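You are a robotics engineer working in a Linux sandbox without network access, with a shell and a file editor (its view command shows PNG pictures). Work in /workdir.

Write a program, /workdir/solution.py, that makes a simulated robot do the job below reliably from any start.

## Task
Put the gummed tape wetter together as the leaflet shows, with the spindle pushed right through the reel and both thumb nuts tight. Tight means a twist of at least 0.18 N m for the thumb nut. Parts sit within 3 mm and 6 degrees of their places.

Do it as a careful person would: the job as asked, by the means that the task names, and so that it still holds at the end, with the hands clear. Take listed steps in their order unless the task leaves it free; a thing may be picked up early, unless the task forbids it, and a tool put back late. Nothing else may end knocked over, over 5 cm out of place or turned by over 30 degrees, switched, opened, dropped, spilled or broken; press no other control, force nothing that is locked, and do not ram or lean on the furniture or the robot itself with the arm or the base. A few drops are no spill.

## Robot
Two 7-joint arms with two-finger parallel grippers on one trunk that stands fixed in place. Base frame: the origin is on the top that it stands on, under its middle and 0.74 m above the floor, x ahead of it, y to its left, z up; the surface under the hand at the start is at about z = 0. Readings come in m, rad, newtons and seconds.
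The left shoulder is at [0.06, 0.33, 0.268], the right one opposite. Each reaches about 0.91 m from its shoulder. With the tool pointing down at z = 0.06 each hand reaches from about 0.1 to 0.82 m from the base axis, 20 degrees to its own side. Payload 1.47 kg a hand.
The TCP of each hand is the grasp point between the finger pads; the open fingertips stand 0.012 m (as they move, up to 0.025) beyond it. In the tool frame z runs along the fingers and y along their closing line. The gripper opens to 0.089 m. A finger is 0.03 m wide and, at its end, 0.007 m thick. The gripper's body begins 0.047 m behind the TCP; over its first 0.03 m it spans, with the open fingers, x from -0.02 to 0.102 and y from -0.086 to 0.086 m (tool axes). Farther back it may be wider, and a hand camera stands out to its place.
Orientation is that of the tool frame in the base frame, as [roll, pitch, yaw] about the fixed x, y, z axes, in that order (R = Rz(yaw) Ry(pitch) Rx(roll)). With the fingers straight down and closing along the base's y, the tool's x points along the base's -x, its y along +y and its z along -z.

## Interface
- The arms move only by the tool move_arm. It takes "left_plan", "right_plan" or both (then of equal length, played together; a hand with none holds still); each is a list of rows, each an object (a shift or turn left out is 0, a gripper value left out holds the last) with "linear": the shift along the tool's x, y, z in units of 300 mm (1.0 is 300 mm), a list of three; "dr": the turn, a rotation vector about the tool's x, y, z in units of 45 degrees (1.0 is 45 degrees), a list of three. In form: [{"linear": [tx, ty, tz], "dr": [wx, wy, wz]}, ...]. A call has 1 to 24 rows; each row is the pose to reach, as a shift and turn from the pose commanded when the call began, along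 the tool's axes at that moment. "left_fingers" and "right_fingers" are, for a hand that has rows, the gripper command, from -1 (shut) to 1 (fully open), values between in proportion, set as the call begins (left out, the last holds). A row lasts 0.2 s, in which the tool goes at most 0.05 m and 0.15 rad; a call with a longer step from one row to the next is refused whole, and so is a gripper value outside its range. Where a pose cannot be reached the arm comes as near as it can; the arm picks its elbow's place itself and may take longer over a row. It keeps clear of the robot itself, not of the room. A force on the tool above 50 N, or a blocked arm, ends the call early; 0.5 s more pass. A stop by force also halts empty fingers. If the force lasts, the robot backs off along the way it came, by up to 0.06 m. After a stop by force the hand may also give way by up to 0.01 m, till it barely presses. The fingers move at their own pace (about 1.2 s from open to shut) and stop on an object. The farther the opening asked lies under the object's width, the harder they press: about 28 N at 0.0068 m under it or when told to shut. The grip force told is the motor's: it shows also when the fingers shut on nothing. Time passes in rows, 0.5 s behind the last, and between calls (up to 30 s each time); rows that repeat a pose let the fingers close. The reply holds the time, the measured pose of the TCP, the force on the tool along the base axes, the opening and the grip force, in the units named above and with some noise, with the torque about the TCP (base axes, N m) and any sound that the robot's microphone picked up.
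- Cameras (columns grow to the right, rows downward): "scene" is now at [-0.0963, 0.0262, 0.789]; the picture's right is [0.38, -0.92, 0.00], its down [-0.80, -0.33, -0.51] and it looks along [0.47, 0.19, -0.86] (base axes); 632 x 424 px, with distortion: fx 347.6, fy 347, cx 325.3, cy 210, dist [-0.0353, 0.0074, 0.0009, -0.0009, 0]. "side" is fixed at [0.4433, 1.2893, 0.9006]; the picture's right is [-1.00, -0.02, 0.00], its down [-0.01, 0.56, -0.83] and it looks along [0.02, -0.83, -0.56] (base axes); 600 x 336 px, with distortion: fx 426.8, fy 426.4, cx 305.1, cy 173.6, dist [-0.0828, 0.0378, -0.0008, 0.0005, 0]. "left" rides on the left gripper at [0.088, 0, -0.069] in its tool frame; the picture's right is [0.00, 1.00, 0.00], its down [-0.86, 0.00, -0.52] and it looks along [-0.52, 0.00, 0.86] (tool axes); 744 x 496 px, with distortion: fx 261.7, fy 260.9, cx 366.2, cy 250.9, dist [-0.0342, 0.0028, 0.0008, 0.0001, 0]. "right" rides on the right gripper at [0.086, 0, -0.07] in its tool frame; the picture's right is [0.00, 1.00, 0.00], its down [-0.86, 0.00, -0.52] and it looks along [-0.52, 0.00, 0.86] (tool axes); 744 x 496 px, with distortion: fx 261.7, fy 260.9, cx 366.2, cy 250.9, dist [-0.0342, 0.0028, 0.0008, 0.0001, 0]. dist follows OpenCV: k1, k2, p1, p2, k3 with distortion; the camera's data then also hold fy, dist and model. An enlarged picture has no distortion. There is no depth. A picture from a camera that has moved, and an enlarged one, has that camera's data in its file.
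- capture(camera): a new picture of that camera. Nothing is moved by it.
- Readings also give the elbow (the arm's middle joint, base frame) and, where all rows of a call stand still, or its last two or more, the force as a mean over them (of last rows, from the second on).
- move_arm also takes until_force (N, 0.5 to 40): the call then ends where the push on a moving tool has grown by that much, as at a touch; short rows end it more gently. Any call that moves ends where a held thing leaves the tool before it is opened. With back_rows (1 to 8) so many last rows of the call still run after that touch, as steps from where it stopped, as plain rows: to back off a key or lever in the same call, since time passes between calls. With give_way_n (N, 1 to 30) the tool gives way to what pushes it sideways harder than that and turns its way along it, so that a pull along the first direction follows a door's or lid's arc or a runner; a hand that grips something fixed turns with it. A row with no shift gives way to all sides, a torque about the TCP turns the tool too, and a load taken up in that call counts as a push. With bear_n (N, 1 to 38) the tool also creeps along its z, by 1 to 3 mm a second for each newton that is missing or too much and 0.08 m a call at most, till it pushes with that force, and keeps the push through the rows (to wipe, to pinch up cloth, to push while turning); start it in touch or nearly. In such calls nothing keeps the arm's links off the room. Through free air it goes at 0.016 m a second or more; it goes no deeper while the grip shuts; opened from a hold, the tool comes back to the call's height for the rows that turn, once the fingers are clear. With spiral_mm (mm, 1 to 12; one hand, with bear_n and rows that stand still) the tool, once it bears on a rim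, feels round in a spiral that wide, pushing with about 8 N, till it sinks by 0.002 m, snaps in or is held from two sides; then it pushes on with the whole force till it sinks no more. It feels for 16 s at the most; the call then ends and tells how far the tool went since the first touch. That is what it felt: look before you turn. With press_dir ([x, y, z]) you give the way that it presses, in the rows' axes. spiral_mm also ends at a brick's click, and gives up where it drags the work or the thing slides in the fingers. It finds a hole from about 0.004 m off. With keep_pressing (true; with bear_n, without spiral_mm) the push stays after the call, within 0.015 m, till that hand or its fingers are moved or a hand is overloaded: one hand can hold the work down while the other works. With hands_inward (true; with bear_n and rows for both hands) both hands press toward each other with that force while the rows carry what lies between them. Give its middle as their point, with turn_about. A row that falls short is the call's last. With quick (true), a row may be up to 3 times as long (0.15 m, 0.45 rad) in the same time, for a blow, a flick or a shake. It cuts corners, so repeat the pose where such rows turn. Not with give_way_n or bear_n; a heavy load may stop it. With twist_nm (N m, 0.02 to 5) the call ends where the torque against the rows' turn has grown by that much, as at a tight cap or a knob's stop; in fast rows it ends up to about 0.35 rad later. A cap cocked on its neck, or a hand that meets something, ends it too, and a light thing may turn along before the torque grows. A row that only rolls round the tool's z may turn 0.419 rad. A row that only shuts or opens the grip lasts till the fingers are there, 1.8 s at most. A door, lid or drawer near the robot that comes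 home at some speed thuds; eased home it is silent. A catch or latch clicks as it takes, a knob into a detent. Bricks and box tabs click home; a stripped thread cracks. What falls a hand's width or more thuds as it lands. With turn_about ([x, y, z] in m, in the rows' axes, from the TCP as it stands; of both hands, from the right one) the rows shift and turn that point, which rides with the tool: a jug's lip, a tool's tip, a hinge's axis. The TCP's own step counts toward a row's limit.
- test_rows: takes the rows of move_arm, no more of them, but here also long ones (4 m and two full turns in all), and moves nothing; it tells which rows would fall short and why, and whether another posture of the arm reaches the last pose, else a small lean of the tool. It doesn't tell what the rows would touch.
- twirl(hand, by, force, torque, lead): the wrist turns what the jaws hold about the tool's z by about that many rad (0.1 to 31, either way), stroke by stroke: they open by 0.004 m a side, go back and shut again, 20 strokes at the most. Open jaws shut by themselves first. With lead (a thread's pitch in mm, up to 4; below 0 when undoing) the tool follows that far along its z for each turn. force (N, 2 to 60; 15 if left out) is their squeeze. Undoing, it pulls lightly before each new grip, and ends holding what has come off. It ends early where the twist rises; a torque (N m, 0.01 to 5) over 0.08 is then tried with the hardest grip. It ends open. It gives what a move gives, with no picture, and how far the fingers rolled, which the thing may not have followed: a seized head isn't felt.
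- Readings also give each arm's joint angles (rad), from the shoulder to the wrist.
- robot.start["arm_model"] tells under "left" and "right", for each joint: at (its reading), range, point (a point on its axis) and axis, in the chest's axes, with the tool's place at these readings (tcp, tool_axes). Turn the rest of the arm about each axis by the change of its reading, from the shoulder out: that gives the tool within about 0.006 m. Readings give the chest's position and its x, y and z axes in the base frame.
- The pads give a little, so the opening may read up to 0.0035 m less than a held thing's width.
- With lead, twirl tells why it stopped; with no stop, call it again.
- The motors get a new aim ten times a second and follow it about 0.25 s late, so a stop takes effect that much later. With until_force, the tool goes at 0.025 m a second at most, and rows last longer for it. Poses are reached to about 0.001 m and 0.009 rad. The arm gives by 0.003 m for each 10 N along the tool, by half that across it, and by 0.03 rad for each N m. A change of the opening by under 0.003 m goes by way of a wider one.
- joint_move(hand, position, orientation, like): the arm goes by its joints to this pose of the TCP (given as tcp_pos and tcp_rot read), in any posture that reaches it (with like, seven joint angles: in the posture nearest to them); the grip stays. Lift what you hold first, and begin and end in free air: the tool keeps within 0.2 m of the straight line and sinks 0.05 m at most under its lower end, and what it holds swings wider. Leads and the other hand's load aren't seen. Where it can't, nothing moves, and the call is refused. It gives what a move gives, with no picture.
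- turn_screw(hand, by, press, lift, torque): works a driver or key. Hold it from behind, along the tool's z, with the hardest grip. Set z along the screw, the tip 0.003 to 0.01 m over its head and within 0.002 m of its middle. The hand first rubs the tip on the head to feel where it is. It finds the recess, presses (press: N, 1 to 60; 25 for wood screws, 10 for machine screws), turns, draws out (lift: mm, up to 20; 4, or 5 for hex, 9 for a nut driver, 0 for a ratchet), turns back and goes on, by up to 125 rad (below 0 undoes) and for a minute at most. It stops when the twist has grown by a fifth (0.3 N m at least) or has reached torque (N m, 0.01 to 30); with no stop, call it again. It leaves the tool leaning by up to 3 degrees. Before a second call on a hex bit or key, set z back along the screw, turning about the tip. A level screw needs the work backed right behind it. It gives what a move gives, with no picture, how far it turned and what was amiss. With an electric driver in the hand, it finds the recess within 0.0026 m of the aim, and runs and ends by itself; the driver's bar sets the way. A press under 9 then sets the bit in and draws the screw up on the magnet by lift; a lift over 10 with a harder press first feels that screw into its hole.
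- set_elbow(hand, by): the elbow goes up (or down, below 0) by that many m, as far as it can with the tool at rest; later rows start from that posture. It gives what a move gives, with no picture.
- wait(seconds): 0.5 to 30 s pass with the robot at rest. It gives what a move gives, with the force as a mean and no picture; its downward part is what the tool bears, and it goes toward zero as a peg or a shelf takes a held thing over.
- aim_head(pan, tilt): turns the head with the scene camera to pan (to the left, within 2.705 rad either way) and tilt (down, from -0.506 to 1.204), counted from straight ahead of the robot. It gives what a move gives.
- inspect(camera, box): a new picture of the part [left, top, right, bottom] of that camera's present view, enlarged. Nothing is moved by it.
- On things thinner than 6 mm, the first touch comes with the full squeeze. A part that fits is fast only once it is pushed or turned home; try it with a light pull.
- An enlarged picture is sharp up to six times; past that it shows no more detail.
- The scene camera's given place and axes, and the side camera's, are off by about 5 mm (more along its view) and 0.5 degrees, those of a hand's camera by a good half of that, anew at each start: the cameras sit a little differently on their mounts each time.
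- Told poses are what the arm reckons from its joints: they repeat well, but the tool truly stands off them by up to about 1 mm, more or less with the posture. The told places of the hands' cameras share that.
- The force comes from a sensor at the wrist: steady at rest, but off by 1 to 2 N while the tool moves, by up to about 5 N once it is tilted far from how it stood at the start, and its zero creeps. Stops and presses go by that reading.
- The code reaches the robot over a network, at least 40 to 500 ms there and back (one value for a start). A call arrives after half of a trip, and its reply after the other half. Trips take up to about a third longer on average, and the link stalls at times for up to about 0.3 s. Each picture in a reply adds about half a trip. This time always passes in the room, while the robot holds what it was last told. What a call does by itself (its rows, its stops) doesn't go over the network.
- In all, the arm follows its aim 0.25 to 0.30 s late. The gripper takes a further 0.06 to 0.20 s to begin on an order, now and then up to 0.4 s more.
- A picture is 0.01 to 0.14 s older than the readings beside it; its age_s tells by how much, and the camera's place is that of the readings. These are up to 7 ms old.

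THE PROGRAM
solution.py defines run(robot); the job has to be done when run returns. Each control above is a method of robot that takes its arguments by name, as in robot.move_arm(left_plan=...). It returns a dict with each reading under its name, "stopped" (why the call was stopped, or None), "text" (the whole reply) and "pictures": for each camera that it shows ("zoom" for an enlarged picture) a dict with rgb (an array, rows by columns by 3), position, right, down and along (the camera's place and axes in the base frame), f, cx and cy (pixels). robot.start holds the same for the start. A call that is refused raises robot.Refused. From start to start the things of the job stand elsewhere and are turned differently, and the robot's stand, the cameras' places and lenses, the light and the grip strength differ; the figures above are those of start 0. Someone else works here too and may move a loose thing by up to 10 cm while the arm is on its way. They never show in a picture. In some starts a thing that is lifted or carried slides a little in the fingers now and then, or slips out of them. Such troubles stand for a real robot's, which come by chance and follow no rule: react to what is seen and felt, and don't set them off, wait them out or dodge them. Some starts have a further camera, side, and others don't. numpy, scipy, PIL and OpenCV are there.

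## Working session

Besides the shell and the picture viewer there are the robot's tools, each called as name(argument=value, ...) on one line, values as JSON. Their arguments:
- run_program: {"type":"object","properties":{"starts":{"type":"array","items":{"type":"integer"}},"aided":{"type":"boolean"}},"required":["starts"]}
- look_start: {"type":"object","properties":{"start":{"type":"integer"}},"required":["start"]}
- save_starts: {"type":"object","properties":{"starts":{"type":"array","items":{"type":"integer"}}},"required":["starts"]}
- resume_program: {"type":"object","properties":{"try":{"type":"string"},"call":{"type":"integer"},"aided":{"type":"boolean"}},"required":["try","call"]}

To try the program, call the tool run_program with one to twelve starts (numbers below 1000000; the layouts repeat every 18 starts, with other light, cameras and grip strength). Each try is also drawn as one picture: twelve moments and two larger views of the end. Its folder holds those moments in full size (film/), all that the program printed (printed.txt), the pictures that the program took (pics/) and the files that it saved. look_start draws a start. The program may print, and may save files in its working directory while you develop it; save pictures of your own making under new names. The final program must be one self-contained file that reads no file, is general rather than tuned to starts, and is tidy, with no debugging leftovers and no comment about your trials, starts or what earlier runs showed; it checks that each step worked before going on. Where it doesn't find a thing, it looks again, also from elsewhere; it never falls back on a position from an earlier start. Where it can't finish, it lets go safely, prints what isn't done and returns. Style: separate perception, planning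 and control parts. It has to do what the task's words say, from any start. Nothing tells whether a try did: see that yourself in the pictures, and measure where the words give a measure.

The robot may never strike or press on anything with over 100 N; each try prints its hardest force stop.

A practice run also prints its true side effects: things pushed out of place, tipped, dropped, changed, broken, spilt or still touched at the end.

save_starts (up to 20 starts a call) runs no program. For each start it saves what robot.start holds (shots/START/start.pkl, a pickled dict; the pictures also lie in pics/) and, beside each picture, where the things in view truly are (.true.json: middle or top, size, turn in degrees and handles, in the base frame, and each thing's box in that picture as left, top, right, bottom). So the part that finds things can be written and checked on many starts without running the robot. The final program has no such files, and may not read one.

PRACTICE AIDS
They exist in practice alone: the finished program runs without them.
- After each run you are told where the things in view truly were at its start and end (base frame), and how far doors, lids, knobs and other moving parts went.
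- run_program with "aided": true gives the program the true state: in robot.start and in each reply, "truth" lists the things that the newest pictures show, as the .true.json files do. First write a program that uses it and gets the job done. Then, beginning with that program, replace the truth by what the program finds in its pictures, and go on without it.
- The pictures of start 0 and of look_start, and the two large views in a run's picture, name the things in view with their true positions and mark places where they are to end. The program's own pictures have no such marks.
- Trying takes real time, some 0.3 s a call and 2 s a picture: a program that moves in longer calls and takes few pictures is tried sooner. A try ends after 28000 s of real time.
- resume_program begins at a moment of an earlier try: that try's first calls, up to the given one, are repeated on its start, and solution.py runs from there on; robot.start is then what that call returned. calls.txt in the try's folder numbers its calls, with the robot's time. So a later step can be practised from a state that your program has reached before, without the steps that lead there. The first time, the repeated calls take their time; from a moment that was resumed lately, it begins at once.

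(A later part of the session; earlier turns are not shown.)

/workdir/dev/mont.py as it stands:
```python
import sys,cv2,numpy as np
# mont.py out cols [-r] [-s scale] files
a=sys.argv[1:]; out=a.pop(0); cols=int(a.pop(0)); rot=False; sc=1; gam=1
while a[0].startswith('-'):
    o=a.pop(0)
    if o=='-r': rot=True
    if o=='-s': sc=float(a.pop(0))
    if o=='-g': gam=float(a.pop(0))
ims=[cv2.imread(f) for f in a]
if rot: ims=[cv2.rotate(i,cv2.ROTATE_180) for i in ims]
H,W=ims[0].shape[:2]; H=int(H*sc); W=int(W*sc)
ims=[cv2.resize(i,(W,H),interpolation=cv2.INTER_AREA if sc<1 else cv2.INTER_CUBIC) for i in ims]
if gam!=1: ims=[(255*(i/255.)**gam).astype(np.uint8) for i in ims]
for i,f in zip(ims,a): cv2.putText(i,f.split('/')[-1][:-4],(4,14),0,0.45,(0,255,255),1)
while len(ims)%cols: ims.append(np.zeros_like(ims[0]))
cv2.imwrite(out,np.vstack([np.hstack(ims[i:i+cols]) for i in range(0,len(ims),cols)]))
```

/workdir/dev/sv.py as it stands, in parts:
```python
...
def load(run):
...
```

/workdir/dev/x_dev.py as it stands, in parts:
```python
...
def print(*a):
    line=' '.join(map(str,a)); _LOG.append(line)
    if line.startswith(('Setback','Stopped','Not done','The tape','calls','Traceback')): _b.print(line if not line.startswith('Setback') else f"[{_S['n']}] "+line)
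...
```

View /workdir/tmp/m94.png

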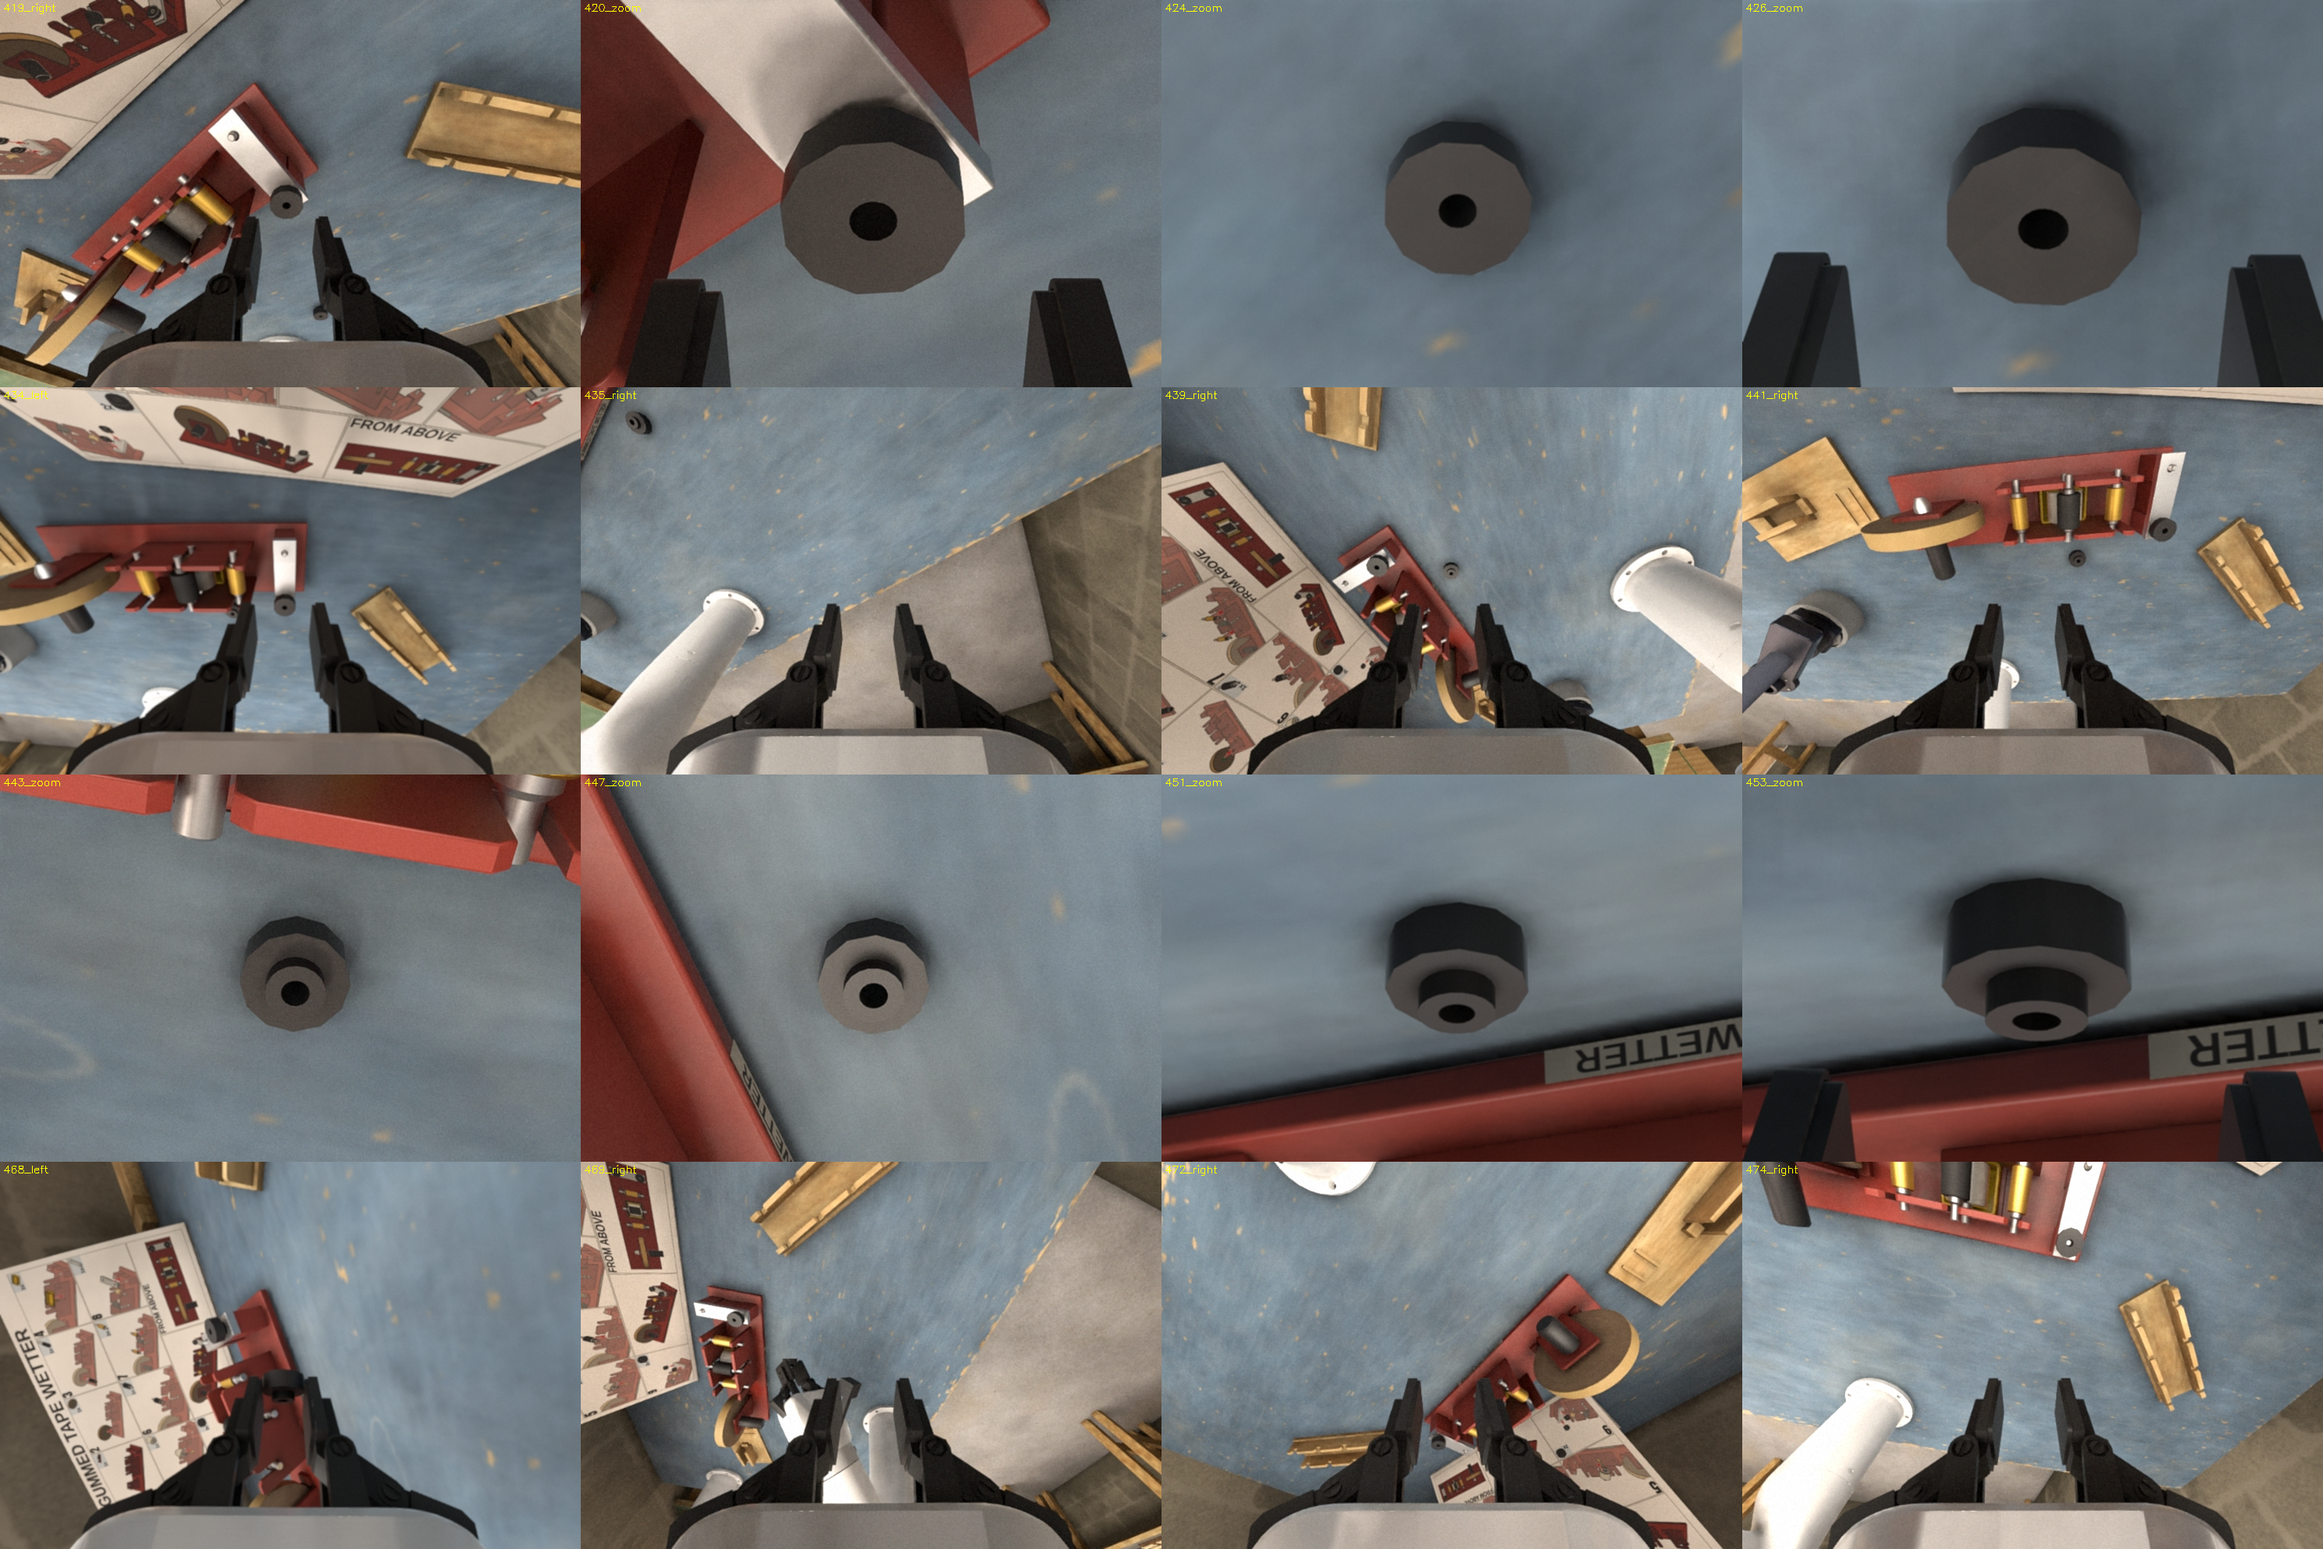

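View /workdir/tmp/m97.png

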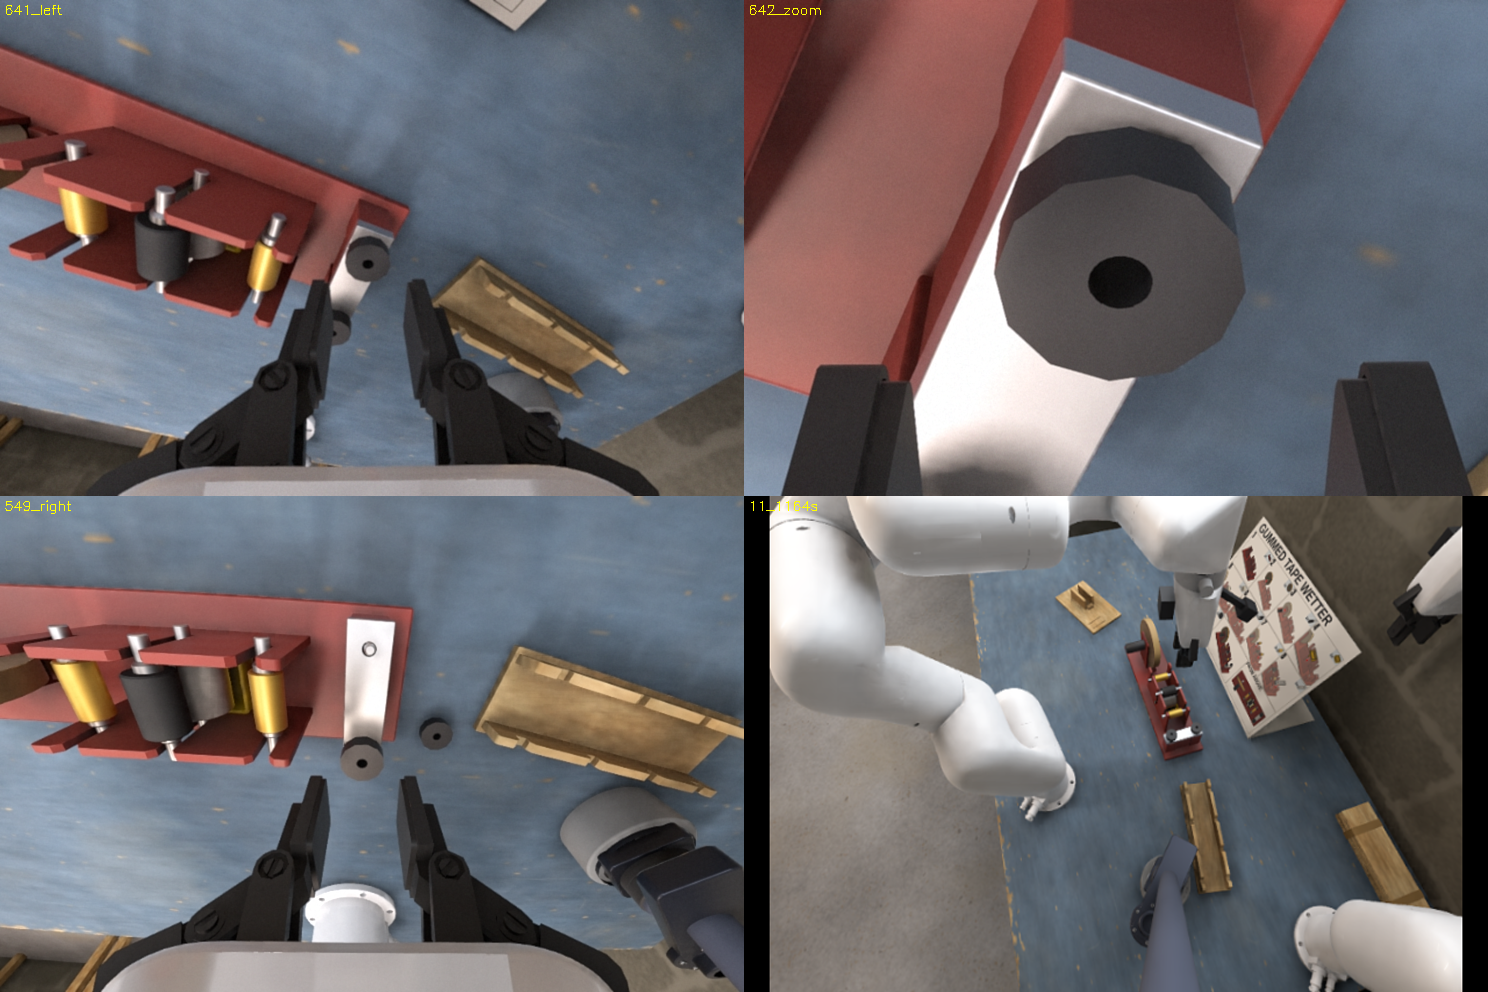

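```bash
cd /workdir; sed -n 1936,2012p solution.py; echo ......; sed -n 1108,1212p solution.py
```

```text
        return thing

    def find_strays(self, pictures, cells):
        """Searches for the missing parts, which may have fallen anywhere and anyhow."""
        room = self.room
        chart = self.take_stock(pictures, cells, [kind for kind in STOCK if not kind.grips])
        for kind in filter(lambda kind: kind.grips, room.missing()):
            usual = search(chart, kind, room.things)
            found = suspects(chart, kind) + ([(1.0, usual.place)] if usual else [])
            for _ in range(3):
                merit, near = max(((merit - room.doubt(kind, at), at) for merit, at in found), key=itemgetter(0))
                if kind in room.missing() and merit > 0.3:
                    self.examine(kind, near)
                    found = [(merit * (apart(at, near) > 0.035), at) for merit, at in found]

    def calibrate(self, hand):
        """Finds how the hand's camera sits on its mount, from views of the frame from several sides."""
        frame, pictures = self.room.frame, []
        for stance in plan_calibration(self.room, hand, frame.place):
            with suppress(Setback):
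                self.pilot.stand(stance)
                pictures.append(self.body.picture(hand))
        slack, mount_slack = (0.01, 0.01, 0.0003, 0.002, 0.002, 0.03), (0.004, 0.004, 0.008, 0.006, 0.006, 0.006)
        fit = fit_edges(FRAME.shape, levelled(frame.place), pictures, slack, WIDE_SPANS, self.others(frame),
                        mount_slack=mount_slack)
        if len(pictures) > 1 and fit.support > 0.55:
            self.body.mounts[hand] = self.body.mounts[hand] @ fit.mount
            self.room.move_frame(fit.place)
        return pictures

    def survey(self):
        """Finds the bench and everything on it. The hands stay high till the tall things are known."""
        body, room = self.body, self.room
        pictures = [body.picture(hand) for hand in HANDS]
        pictures += [body.head_picture(pan, 1.1) for pan in (-0.5, -1.5, 1.5, 0.5)]
        room.set_bench(*find_bench([Colours(picture) for picture in pictures]))
        room.floor = LEAFLET_TOP
        for height in (0.31, 0.36, 0.41):
            pictures = self.look_over(room.spots, height)
            self.take_stock(pictures, room.spots, (FRAME, LEAFLET))
            if room.find(FRAME) and room.find(LEAFLET):
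                break
        if not room.find(FRAME):
            raise Setback("the frame was not found")
        room.floor = REEL_TOP
        pictures += [picture for hand in HANDS for picture in self.calibrate(hand)]
        for picture in pictures:
            picture.place = picture.told @ body.mounts[picture.camera]
        self.take_stock(pictures, room.spots)
        room.floor = 0.0
        if room.missing():
            self.look_again()

    def look_again(self, near=None):
        """Looks at the bench round a pose, and then at all of it for as long as something is missing."""
        room = self.room
        areas = [] if near is None else [(room.spots[norm(room.spots[:, :2] - near[:2, 3], axis=1) < 0.22], 0.22)]
        for cells, height in [*areas, (room.spots, 0.31), (room.spots, 0.24)]:
            room.floor = LEAFLET_TOP if LEAFLET in room.missing() else REEL_TOP
            if len(cells):
                self.find_strays(self.look_over(cells, height), cells)
            room.floor = 0.0
            if not room.missing():
                break

    def lost(self, thing, why):
        """Forgets a thing, and gives the surprise that leads to a search for it."""
        self.room.things.remove(thing)
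        return Surprise(f"the {thing.kind.name} {why}", thing.place)

    def sight(self, hand, thing, spans):
        """Takes a close look at a thing that lies somewhere, and notes where exactly."""
        fit = fit_lying(thing, [self.body.close_up(hand, thing.corners())], self.others(thing), spans)
        if fit.support < 0.55 or apply(fit.place, thing.kind.shape.hull_points())[:, 2].min() < -6 * MM:
            raise self.lost(thing, "is not where it was")
        thing.place = fit.place

......


class Room:
    """What is known of the place: the things in it, its walls and the robot's own fixed parts."""
    FAR = 0.06

    def __init__(self, arms):
        self.arms, self.fixed = arms, fixed_balls(arms, 0.012)
        self.things = []
        self.walls = np.zeros((0, 3))    # each as its normal's x and y, and its distance from the origin
        self.spots = np.zeros((0, 3))    # points well inside the bench top
        self.floor = 0.0                 # how high unknown things may stand
        self.ghosts = []                 # things that were suspected, but not borne out by a close look
        self.shunned = []                # stances that have not worked out

    @property
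    def frame(self):
        return self.find(FRAME)[0]

    def find(self, kind):
        return [thing for thing in self.things if thing.kind is kind]

    def bodies(self, skip=()):
        return [thing.body for thing in self.things if thing not in skip]

    def missing(self):
        return [kind for kind, count in STOCK.items() if len(self.find(kind)) < count and kind is not BUNDLE]

    def mistrust(self, hand, tools):
        """A cost for poses of the tool that are like those that have not worked out, or near them."""
        changes = [tools - stance.work for stance in self.shunned if stance.hand == hand]
        return sum(5 * (norm(change, axis=(1, 2)) < 0.2) + 3 * (norm(change[:, :3, 3], axis=1) < 0.05)
                   for change in changes)

    def doubt(self, kind, place):
        """How much speaks against a part lying at a pose: off the bench, in the air, or looked for there in vain."""
        spot = place[None, :3, 3]
        in_the_air = spot[0, 2] - kind.rest > 0.015 and self.point_gaps(spot)[0] > 0.02 + kind.rest
        off_the_bench = norm(self.spots - spot * (1, 1, 0), axis=1).min() > 0.06
        on_the_robot = ball_gaps(np.c_[spot, 0], self.fixed)[0] < 0.01
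        in_vain = sum(ghost.kind is kind and apart(ghost.place, place) < 0.035 for ghost in self.ghosts)
        return in_the_air + (off_the_bench or on_the_robot) + 0.25 * in_vain

    def step_at(self, thing):
        """The step into whose seat a part has found its way by itself, if any."""
        for step in STEPS:
            if step.kind is thing.kind and not thing.fall and all(other.step is not step for other in self.things):
                offset = apply(inv(step.seat(self.frame.place)), thing.place[:3, 3]) / MM
                if norm(offset - np.clip(offset @ step.way_out, 0, step.travel) * np.array(step.way_out)) < 4:
                    return step
        return None

    def move_frame(self, place):
        """Notes a new place for the frame, with the parts that are in it."""
        change = place @ inv(self.frame.place)
        for thing in self.things:
            if thing.step or thing.kind is FRAME:
                thing.place = change @ thing.place

    def set_bench(self, bench, half):
        """Walls stand behind the bench and beyond its right end."""
        self.walls = np.array([(*bench[:2, axis], bench[:2, axis] @ bench[:2, 3] + half[axis] + gap)
                               for axis, gap in ((0, 0.12), (1, 0.01))])
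        spots = apply(bench, grid(*(np.linspace(0.055 - h, h - 0.055, int(h / 0.016)) for h in half), [0]))
        reach = np.min([norm(spots - arm.shoulder, axis=1) for arm in self.arms.values()], 0)
        self.spots = spots[reach < 0.9]

    def point_gaps(self, points, skip=(), radius=0.0):
        """How far points (or balls) are from things and walls, up to FAR. The bench does not count."""
        flat = points.reshape(-1, 3)
        radius = np.broadcast_to(radius, points.shape[:-1]).reshape(-1)
        gaps = np.full(len(flat), self.FAR)
        for normal_x, normal_y, offset in self.walls:
            gaps = np.minimum(gaps, offset - flat[:, :2] @ (normal_x, normal_y) - radius)
        for shape, place in [*self.bodies(skip), (POST, np.eye(4))]:
            corners = shape.hull_points()
            local = apply(inv(place), flat)
            outside = np.maximum(corners.min(0) - local, local - corners.max(0)).max(1) - radius
            near = np.flatnonzero(outside < self.FAR)
            if len(near):
                gaps[near] = np.minimum(gaps[near], by_chunks(shape.distance, local[near]) - radius[near])
        return gaps.reshape(points.shape[:-1])

    def hand_gaps(self, tools, points, skip=()):
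        """The least gap round points that ride on the tool, for each of its poses."""
        return np.minimum(self.point_gaps(riding(tools, points), skip).min(1), rider_gaps(tools, points, self.fixed))

    def arm_gaps(self, hand, postures):
        """The least gap round the links. Of the other arm only the column counts."""
        arm = self.arms[hand]
        links = arm.links(postures)
        outer, wrist, upper = links[:, 2:], links[:, -7:, None], links[:, None, :5]
        return np.min([self.point_gaps(outer[..., :3], radius=outer[..., 3]).min(1),
                       ball_gaps(outer, np.vstack([POLE, self.arms[other_hand(hand)].column()])).min(1),
                       ball_gaps(links[:, -5:], arm.column()).min(1) + 0.01,
                       (norm((wrist - upper)[..., :3], axis=-1) - (wrist + upper)[..., 3]).min((1, 2)) - 0.008], 0)

    def roomy(self, hand, height, gap):
        """Those of the arm's roaming postures that have the tool over a height and a gap all round."""
        postures = self.arms[hand].roaming
        tools = self.arms[hand].forward(postures)[2]
        hands = self.arms[hand].balls(postures)[:, -4:]
        gaps = np.minimum(self.point_gaps(hands[..., :3], radius=hands[..., 3]), ball_gaps(hands, self.fixed)).min(1)
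        return postures[(tools[:, 2, 3] > height) & (gaps + 0.015 > gap) & (self.arm_gaps(hand, postures) > gap)]
```

```bash
cd /workdir; P=runs/035_start94/pics; python - <<'E'
import json
for n in ('434_left','435_right','451_zoom','453_zoom','468_left','469_right','472_right','474_right','482_left','483_right','486_left','489_left'):
    d=json.load(open(f'runs/035_start94/pics/{n}.json'))
    print(n,{k:(v if not isinstance(v,list) else [round(x,3) for x in v]) for k,v in d.items() if k in('position','along','down','time')})
E
python dev/mont.py tmp/m94b.png 3 $P/482_left.png $P/483_right.png $P/486_left.png $P/489_left.png $P/491_zoom.png runs/035_start94/film/07_822s.png; sed -n 1424,1540p solution.py
```

```text
434_left {'position': [0.58, -0.132, 0.261], 'down': [-0.561, -0.651, 0.511], 'along': [-0.333, -0.388, -0.859]}
435_right {'position': [0.397, -0.552, 0.341], 'down': [-0.838, -0.176, 0.517], 'along': [-0.506, -0.107, -0.856]}
451_zoom {'position': [0.238, -0.321, 0.119], 'down': [0.379, 0.212, 0.901], 'along': [0.78, 0.451, -0.434]}
453_zoom {'position': [0.265, -0.305, 0.072], 'down': [0.379, 0.212, 0.901], 'along': [0.78, 0.451, -0.434]}
468_left {'position': [0.33, -0.373, 0.151], 'down': [-0.6, 0.73, 0.327], 'along': [0.458, 0.649, -0.607]}
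469_right {'position': [0.483, -0.501, 0.394], 'down': [-0.75, 0.408, 0.52], 'along': [-0.456, 0.249, -0.854]}
472_right {'position': [0.173, -0.208, 0.29], 'down': [0.854, -0.059, 0.517], 'along': [0.516, -0.034, -0.856]}
474_right {'position': [0.452, -0.222, 0.29], 'down': [-0.41, -0.751, 0.518], 'along': [-0.252, -0.452, -0.855]}
482_left {'position': [0.339, 0.234, 0.238], 'down': [-0.439, -0.773, -0.458], 'along': [0.229, 0.396, -0.889]}
483_right {'position': [0.452, -0.222, 0.29], 'down': [-0.409, -0.751, 0.518], 'along': [-0.252, -0.453, -0.855]}
486_left {'position': [0.428, 0.114, 0.29], 'down': [-0.836, -0.186, 0.517], 'along': [-0.504, -0.113, -0.856]}
489_left {'position': [0.205, 0.099, 0.29], 'down': [0.458, 0.723, 0.517], 'along': [0.279, 0.435, -0.856]}
            break
    return best


def joint_span(a, b):
    """Roughly how far the arm's outer parts go between two postures."""
    return norm((a - b) * (0.55, 0.5, 0.35, 0.4, 0.25, 0.25, 0.12), axis=-1)


class Course:
    """The room that an arm has, with what it holds, on its way between two postures."""
    ARCHES = ((0.14, 0), (0.19, 0), (0.24, 0), (0.14, 0.5), (0.3, 0), (0.22, 1), (0.3, 0.5), (0.37, 1))

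    def __init__(self, room, hand, ends, points, skip, balls):
        self.room, self.hand, self.arm = room, hand, room.arms[hand]
        self.points, self.skip, self.balls = points, skip, balls
        self.ends, self.end_gaps = ends, self.gaps(ends)

    def gaps(self, postures):
        """For each posture the gaps round the hand, round the links, to the other arm and over the bench."""
        tools = self.arm.forward(postures)[2]
        to_other = np.minimum(rider_gaps(tools, self.points, self.balls),
                              ball_gaps(self.arm.links(postures)[:, 2:], self.balls).min(1))
        return np.c_[self.room.hand_gaps(tools, self.points, self.skip), self.room.arm_gaps(self.hand, postures),
                     to_other, lowest(tools, self.points) - self.room.floor]

    def advance(self, start, end, margin):
        """How far a straight move keeps the margin; near the two ends it may be as close as it is there."""
        path = np.linspace(start, end, int(joint_span(start, end) / 0.02) + 2)
        for first in range(1, len(path), 16):
            chunk = path[first:first + 16]
            wanted = (self.end_gaps + 3 * margin * joint_span(chunk[:, None], self.ends)[..., None]).min(1) - 2 * MM
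            tight = (self.gaps(chunk) < np.minimum(wanted, margin)).any(1)
            if tight.any():
                return path[max(0, first + tight.argmax() - 2)]
        return end

    def passable(self, route, margin):
        return all(self.advance(start, end, margin) is end for start, end in zip(route, route[1:]))

    def arches(self):
        """Routes that go straight, and then ever higher and closer to the shoulder."""
        arm, (start, goal) = self.arm, self.ends
        yield [start, goal]
        for height, inward in self.ARCHES:
            tools = arm.forward(self.ends)[2]
            tools[:, 2, 3] = np.maximum(tools[:, 2, 3], height)
            outward = tools[:, :2, 3] - arm.shoulder[:2]
            tools[:, :2, 3] += inward * (0.27 * unit(outward) - outward)
            vias = arm.solve(tools, self.ends, 2)[0]
            vias[:, 6] = np.clip(vias[:, 6], arm.low[6] + 0.1, arm.high[6] - 0.1)
            yield [start, *vias[abs(vias - self.ends).max(1) > 0.03], goal]

    def explore(self, margin):
        """A route through postures drawn at random, found by growing a tree of clear moves from either end."""
        trees = [[[end]] for end in self.ends]

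        def grow(tree, target):
            route = min(tree, key=lambda route: joint_span(route[-1], target))
            reached = self.advance(route[-1], target, margin)
            if reached is target or joint_span(route[-1], reached) > 0.03:
                tree.append([*route, reached])
            return reached is target

        for turn, target in enumerate(RANDOM.choice(self.room.roomy(self.hand, self.room.floor + 0.04, margin), 400)):
            grow(trees[turn % 2], target)
            if grow(trees[1 - turn % 2], trees[turn % 2][-1][-1]):
                return self.shortened(trees[0][-1] + trees[1][-1][-2::-1], margin)
        return None

    def shortened(self, route, margin):
        """A route with its corners cut wherever that is clear."""
        for _ in range(2):
            route = [stop for a, b in zip(route, route[1:]) for stop in (a, (a + b) / 2)] + route[-1:]
            kept, index = route[:1], 0
            while index < len(route) - 1:
                index = next((far for far in range(len(route) - 1, index + 1, -1)
                              if self.passable([route[index], route[far]], margin)), index + 1)
                kept.append(route[index])
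            route = kept
        return route


def plain_moves(arm, start, end):
    """Divides a move till the tool keeps so near to a straight line that joint_move goes it without a detour."""
    spots = arm.forward(np.linspace(start, end, 9))[2][:, :3, 3]
    bulge = norm(spots - np.linspace(spots[0], spots[-1], 9), axis=1).max()
    if bulge < 0.14 and spots[:, 2].min() > spots[[0, -1], 2].min() - 0.03:
        return [end]
    return plain_moves(arm, start, (start + end) / 2) + plain_moves(arm, (start + end) / 2, end)


def plan_route(course, thorough):
    """Waypoints in joint space along a course, as low and direct as is clear, or None."""
    if course.end_gaps[1, :3].min() < -4 * MM:
        return None
    arches = list(course.arches())
    route = next((route for margin in (0.025, 0.013) for route in arches if course.passable(route, margin)), None)
    if route is None and thorough:
        route = course.explore(0.015)
    return route and [stop for start, end in zip(route, route[1:]) for stop in plain_moves(course.arm, start, end)]


def plan_parking(room, hand, posture, busy, passed):
    """Postures that are better out of the way than the present one, best first.

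    The busy balls are where work is to be done, the passed ones lie on the way there.
    """
    arm = room.arms[hand]
    postures = np.vstack([posture, room.roomy(hand, max(0.25, room.floor + 0.05), 0.025)])
    balls = arm.balls(postures)
    crowding = sum(weight * (ramp(ball_gaps(balls, avoid), 0.06, -0.06) ** 2).sum(1)
                   for weight, avoid in ((40, busy), (6, passed)))
    across = np.maximum(0, 0.15 - balls[:, -4, 1] * np.sign(arm.shoulder[1]))
    costs = crowding + joint_span(postures, posture) + 4 * across * (crowding[0] > 0.3)
    return [postures[index] for index in np.argsort(costs)[:12] if costs[index] < costs[0] - 0.3]
```

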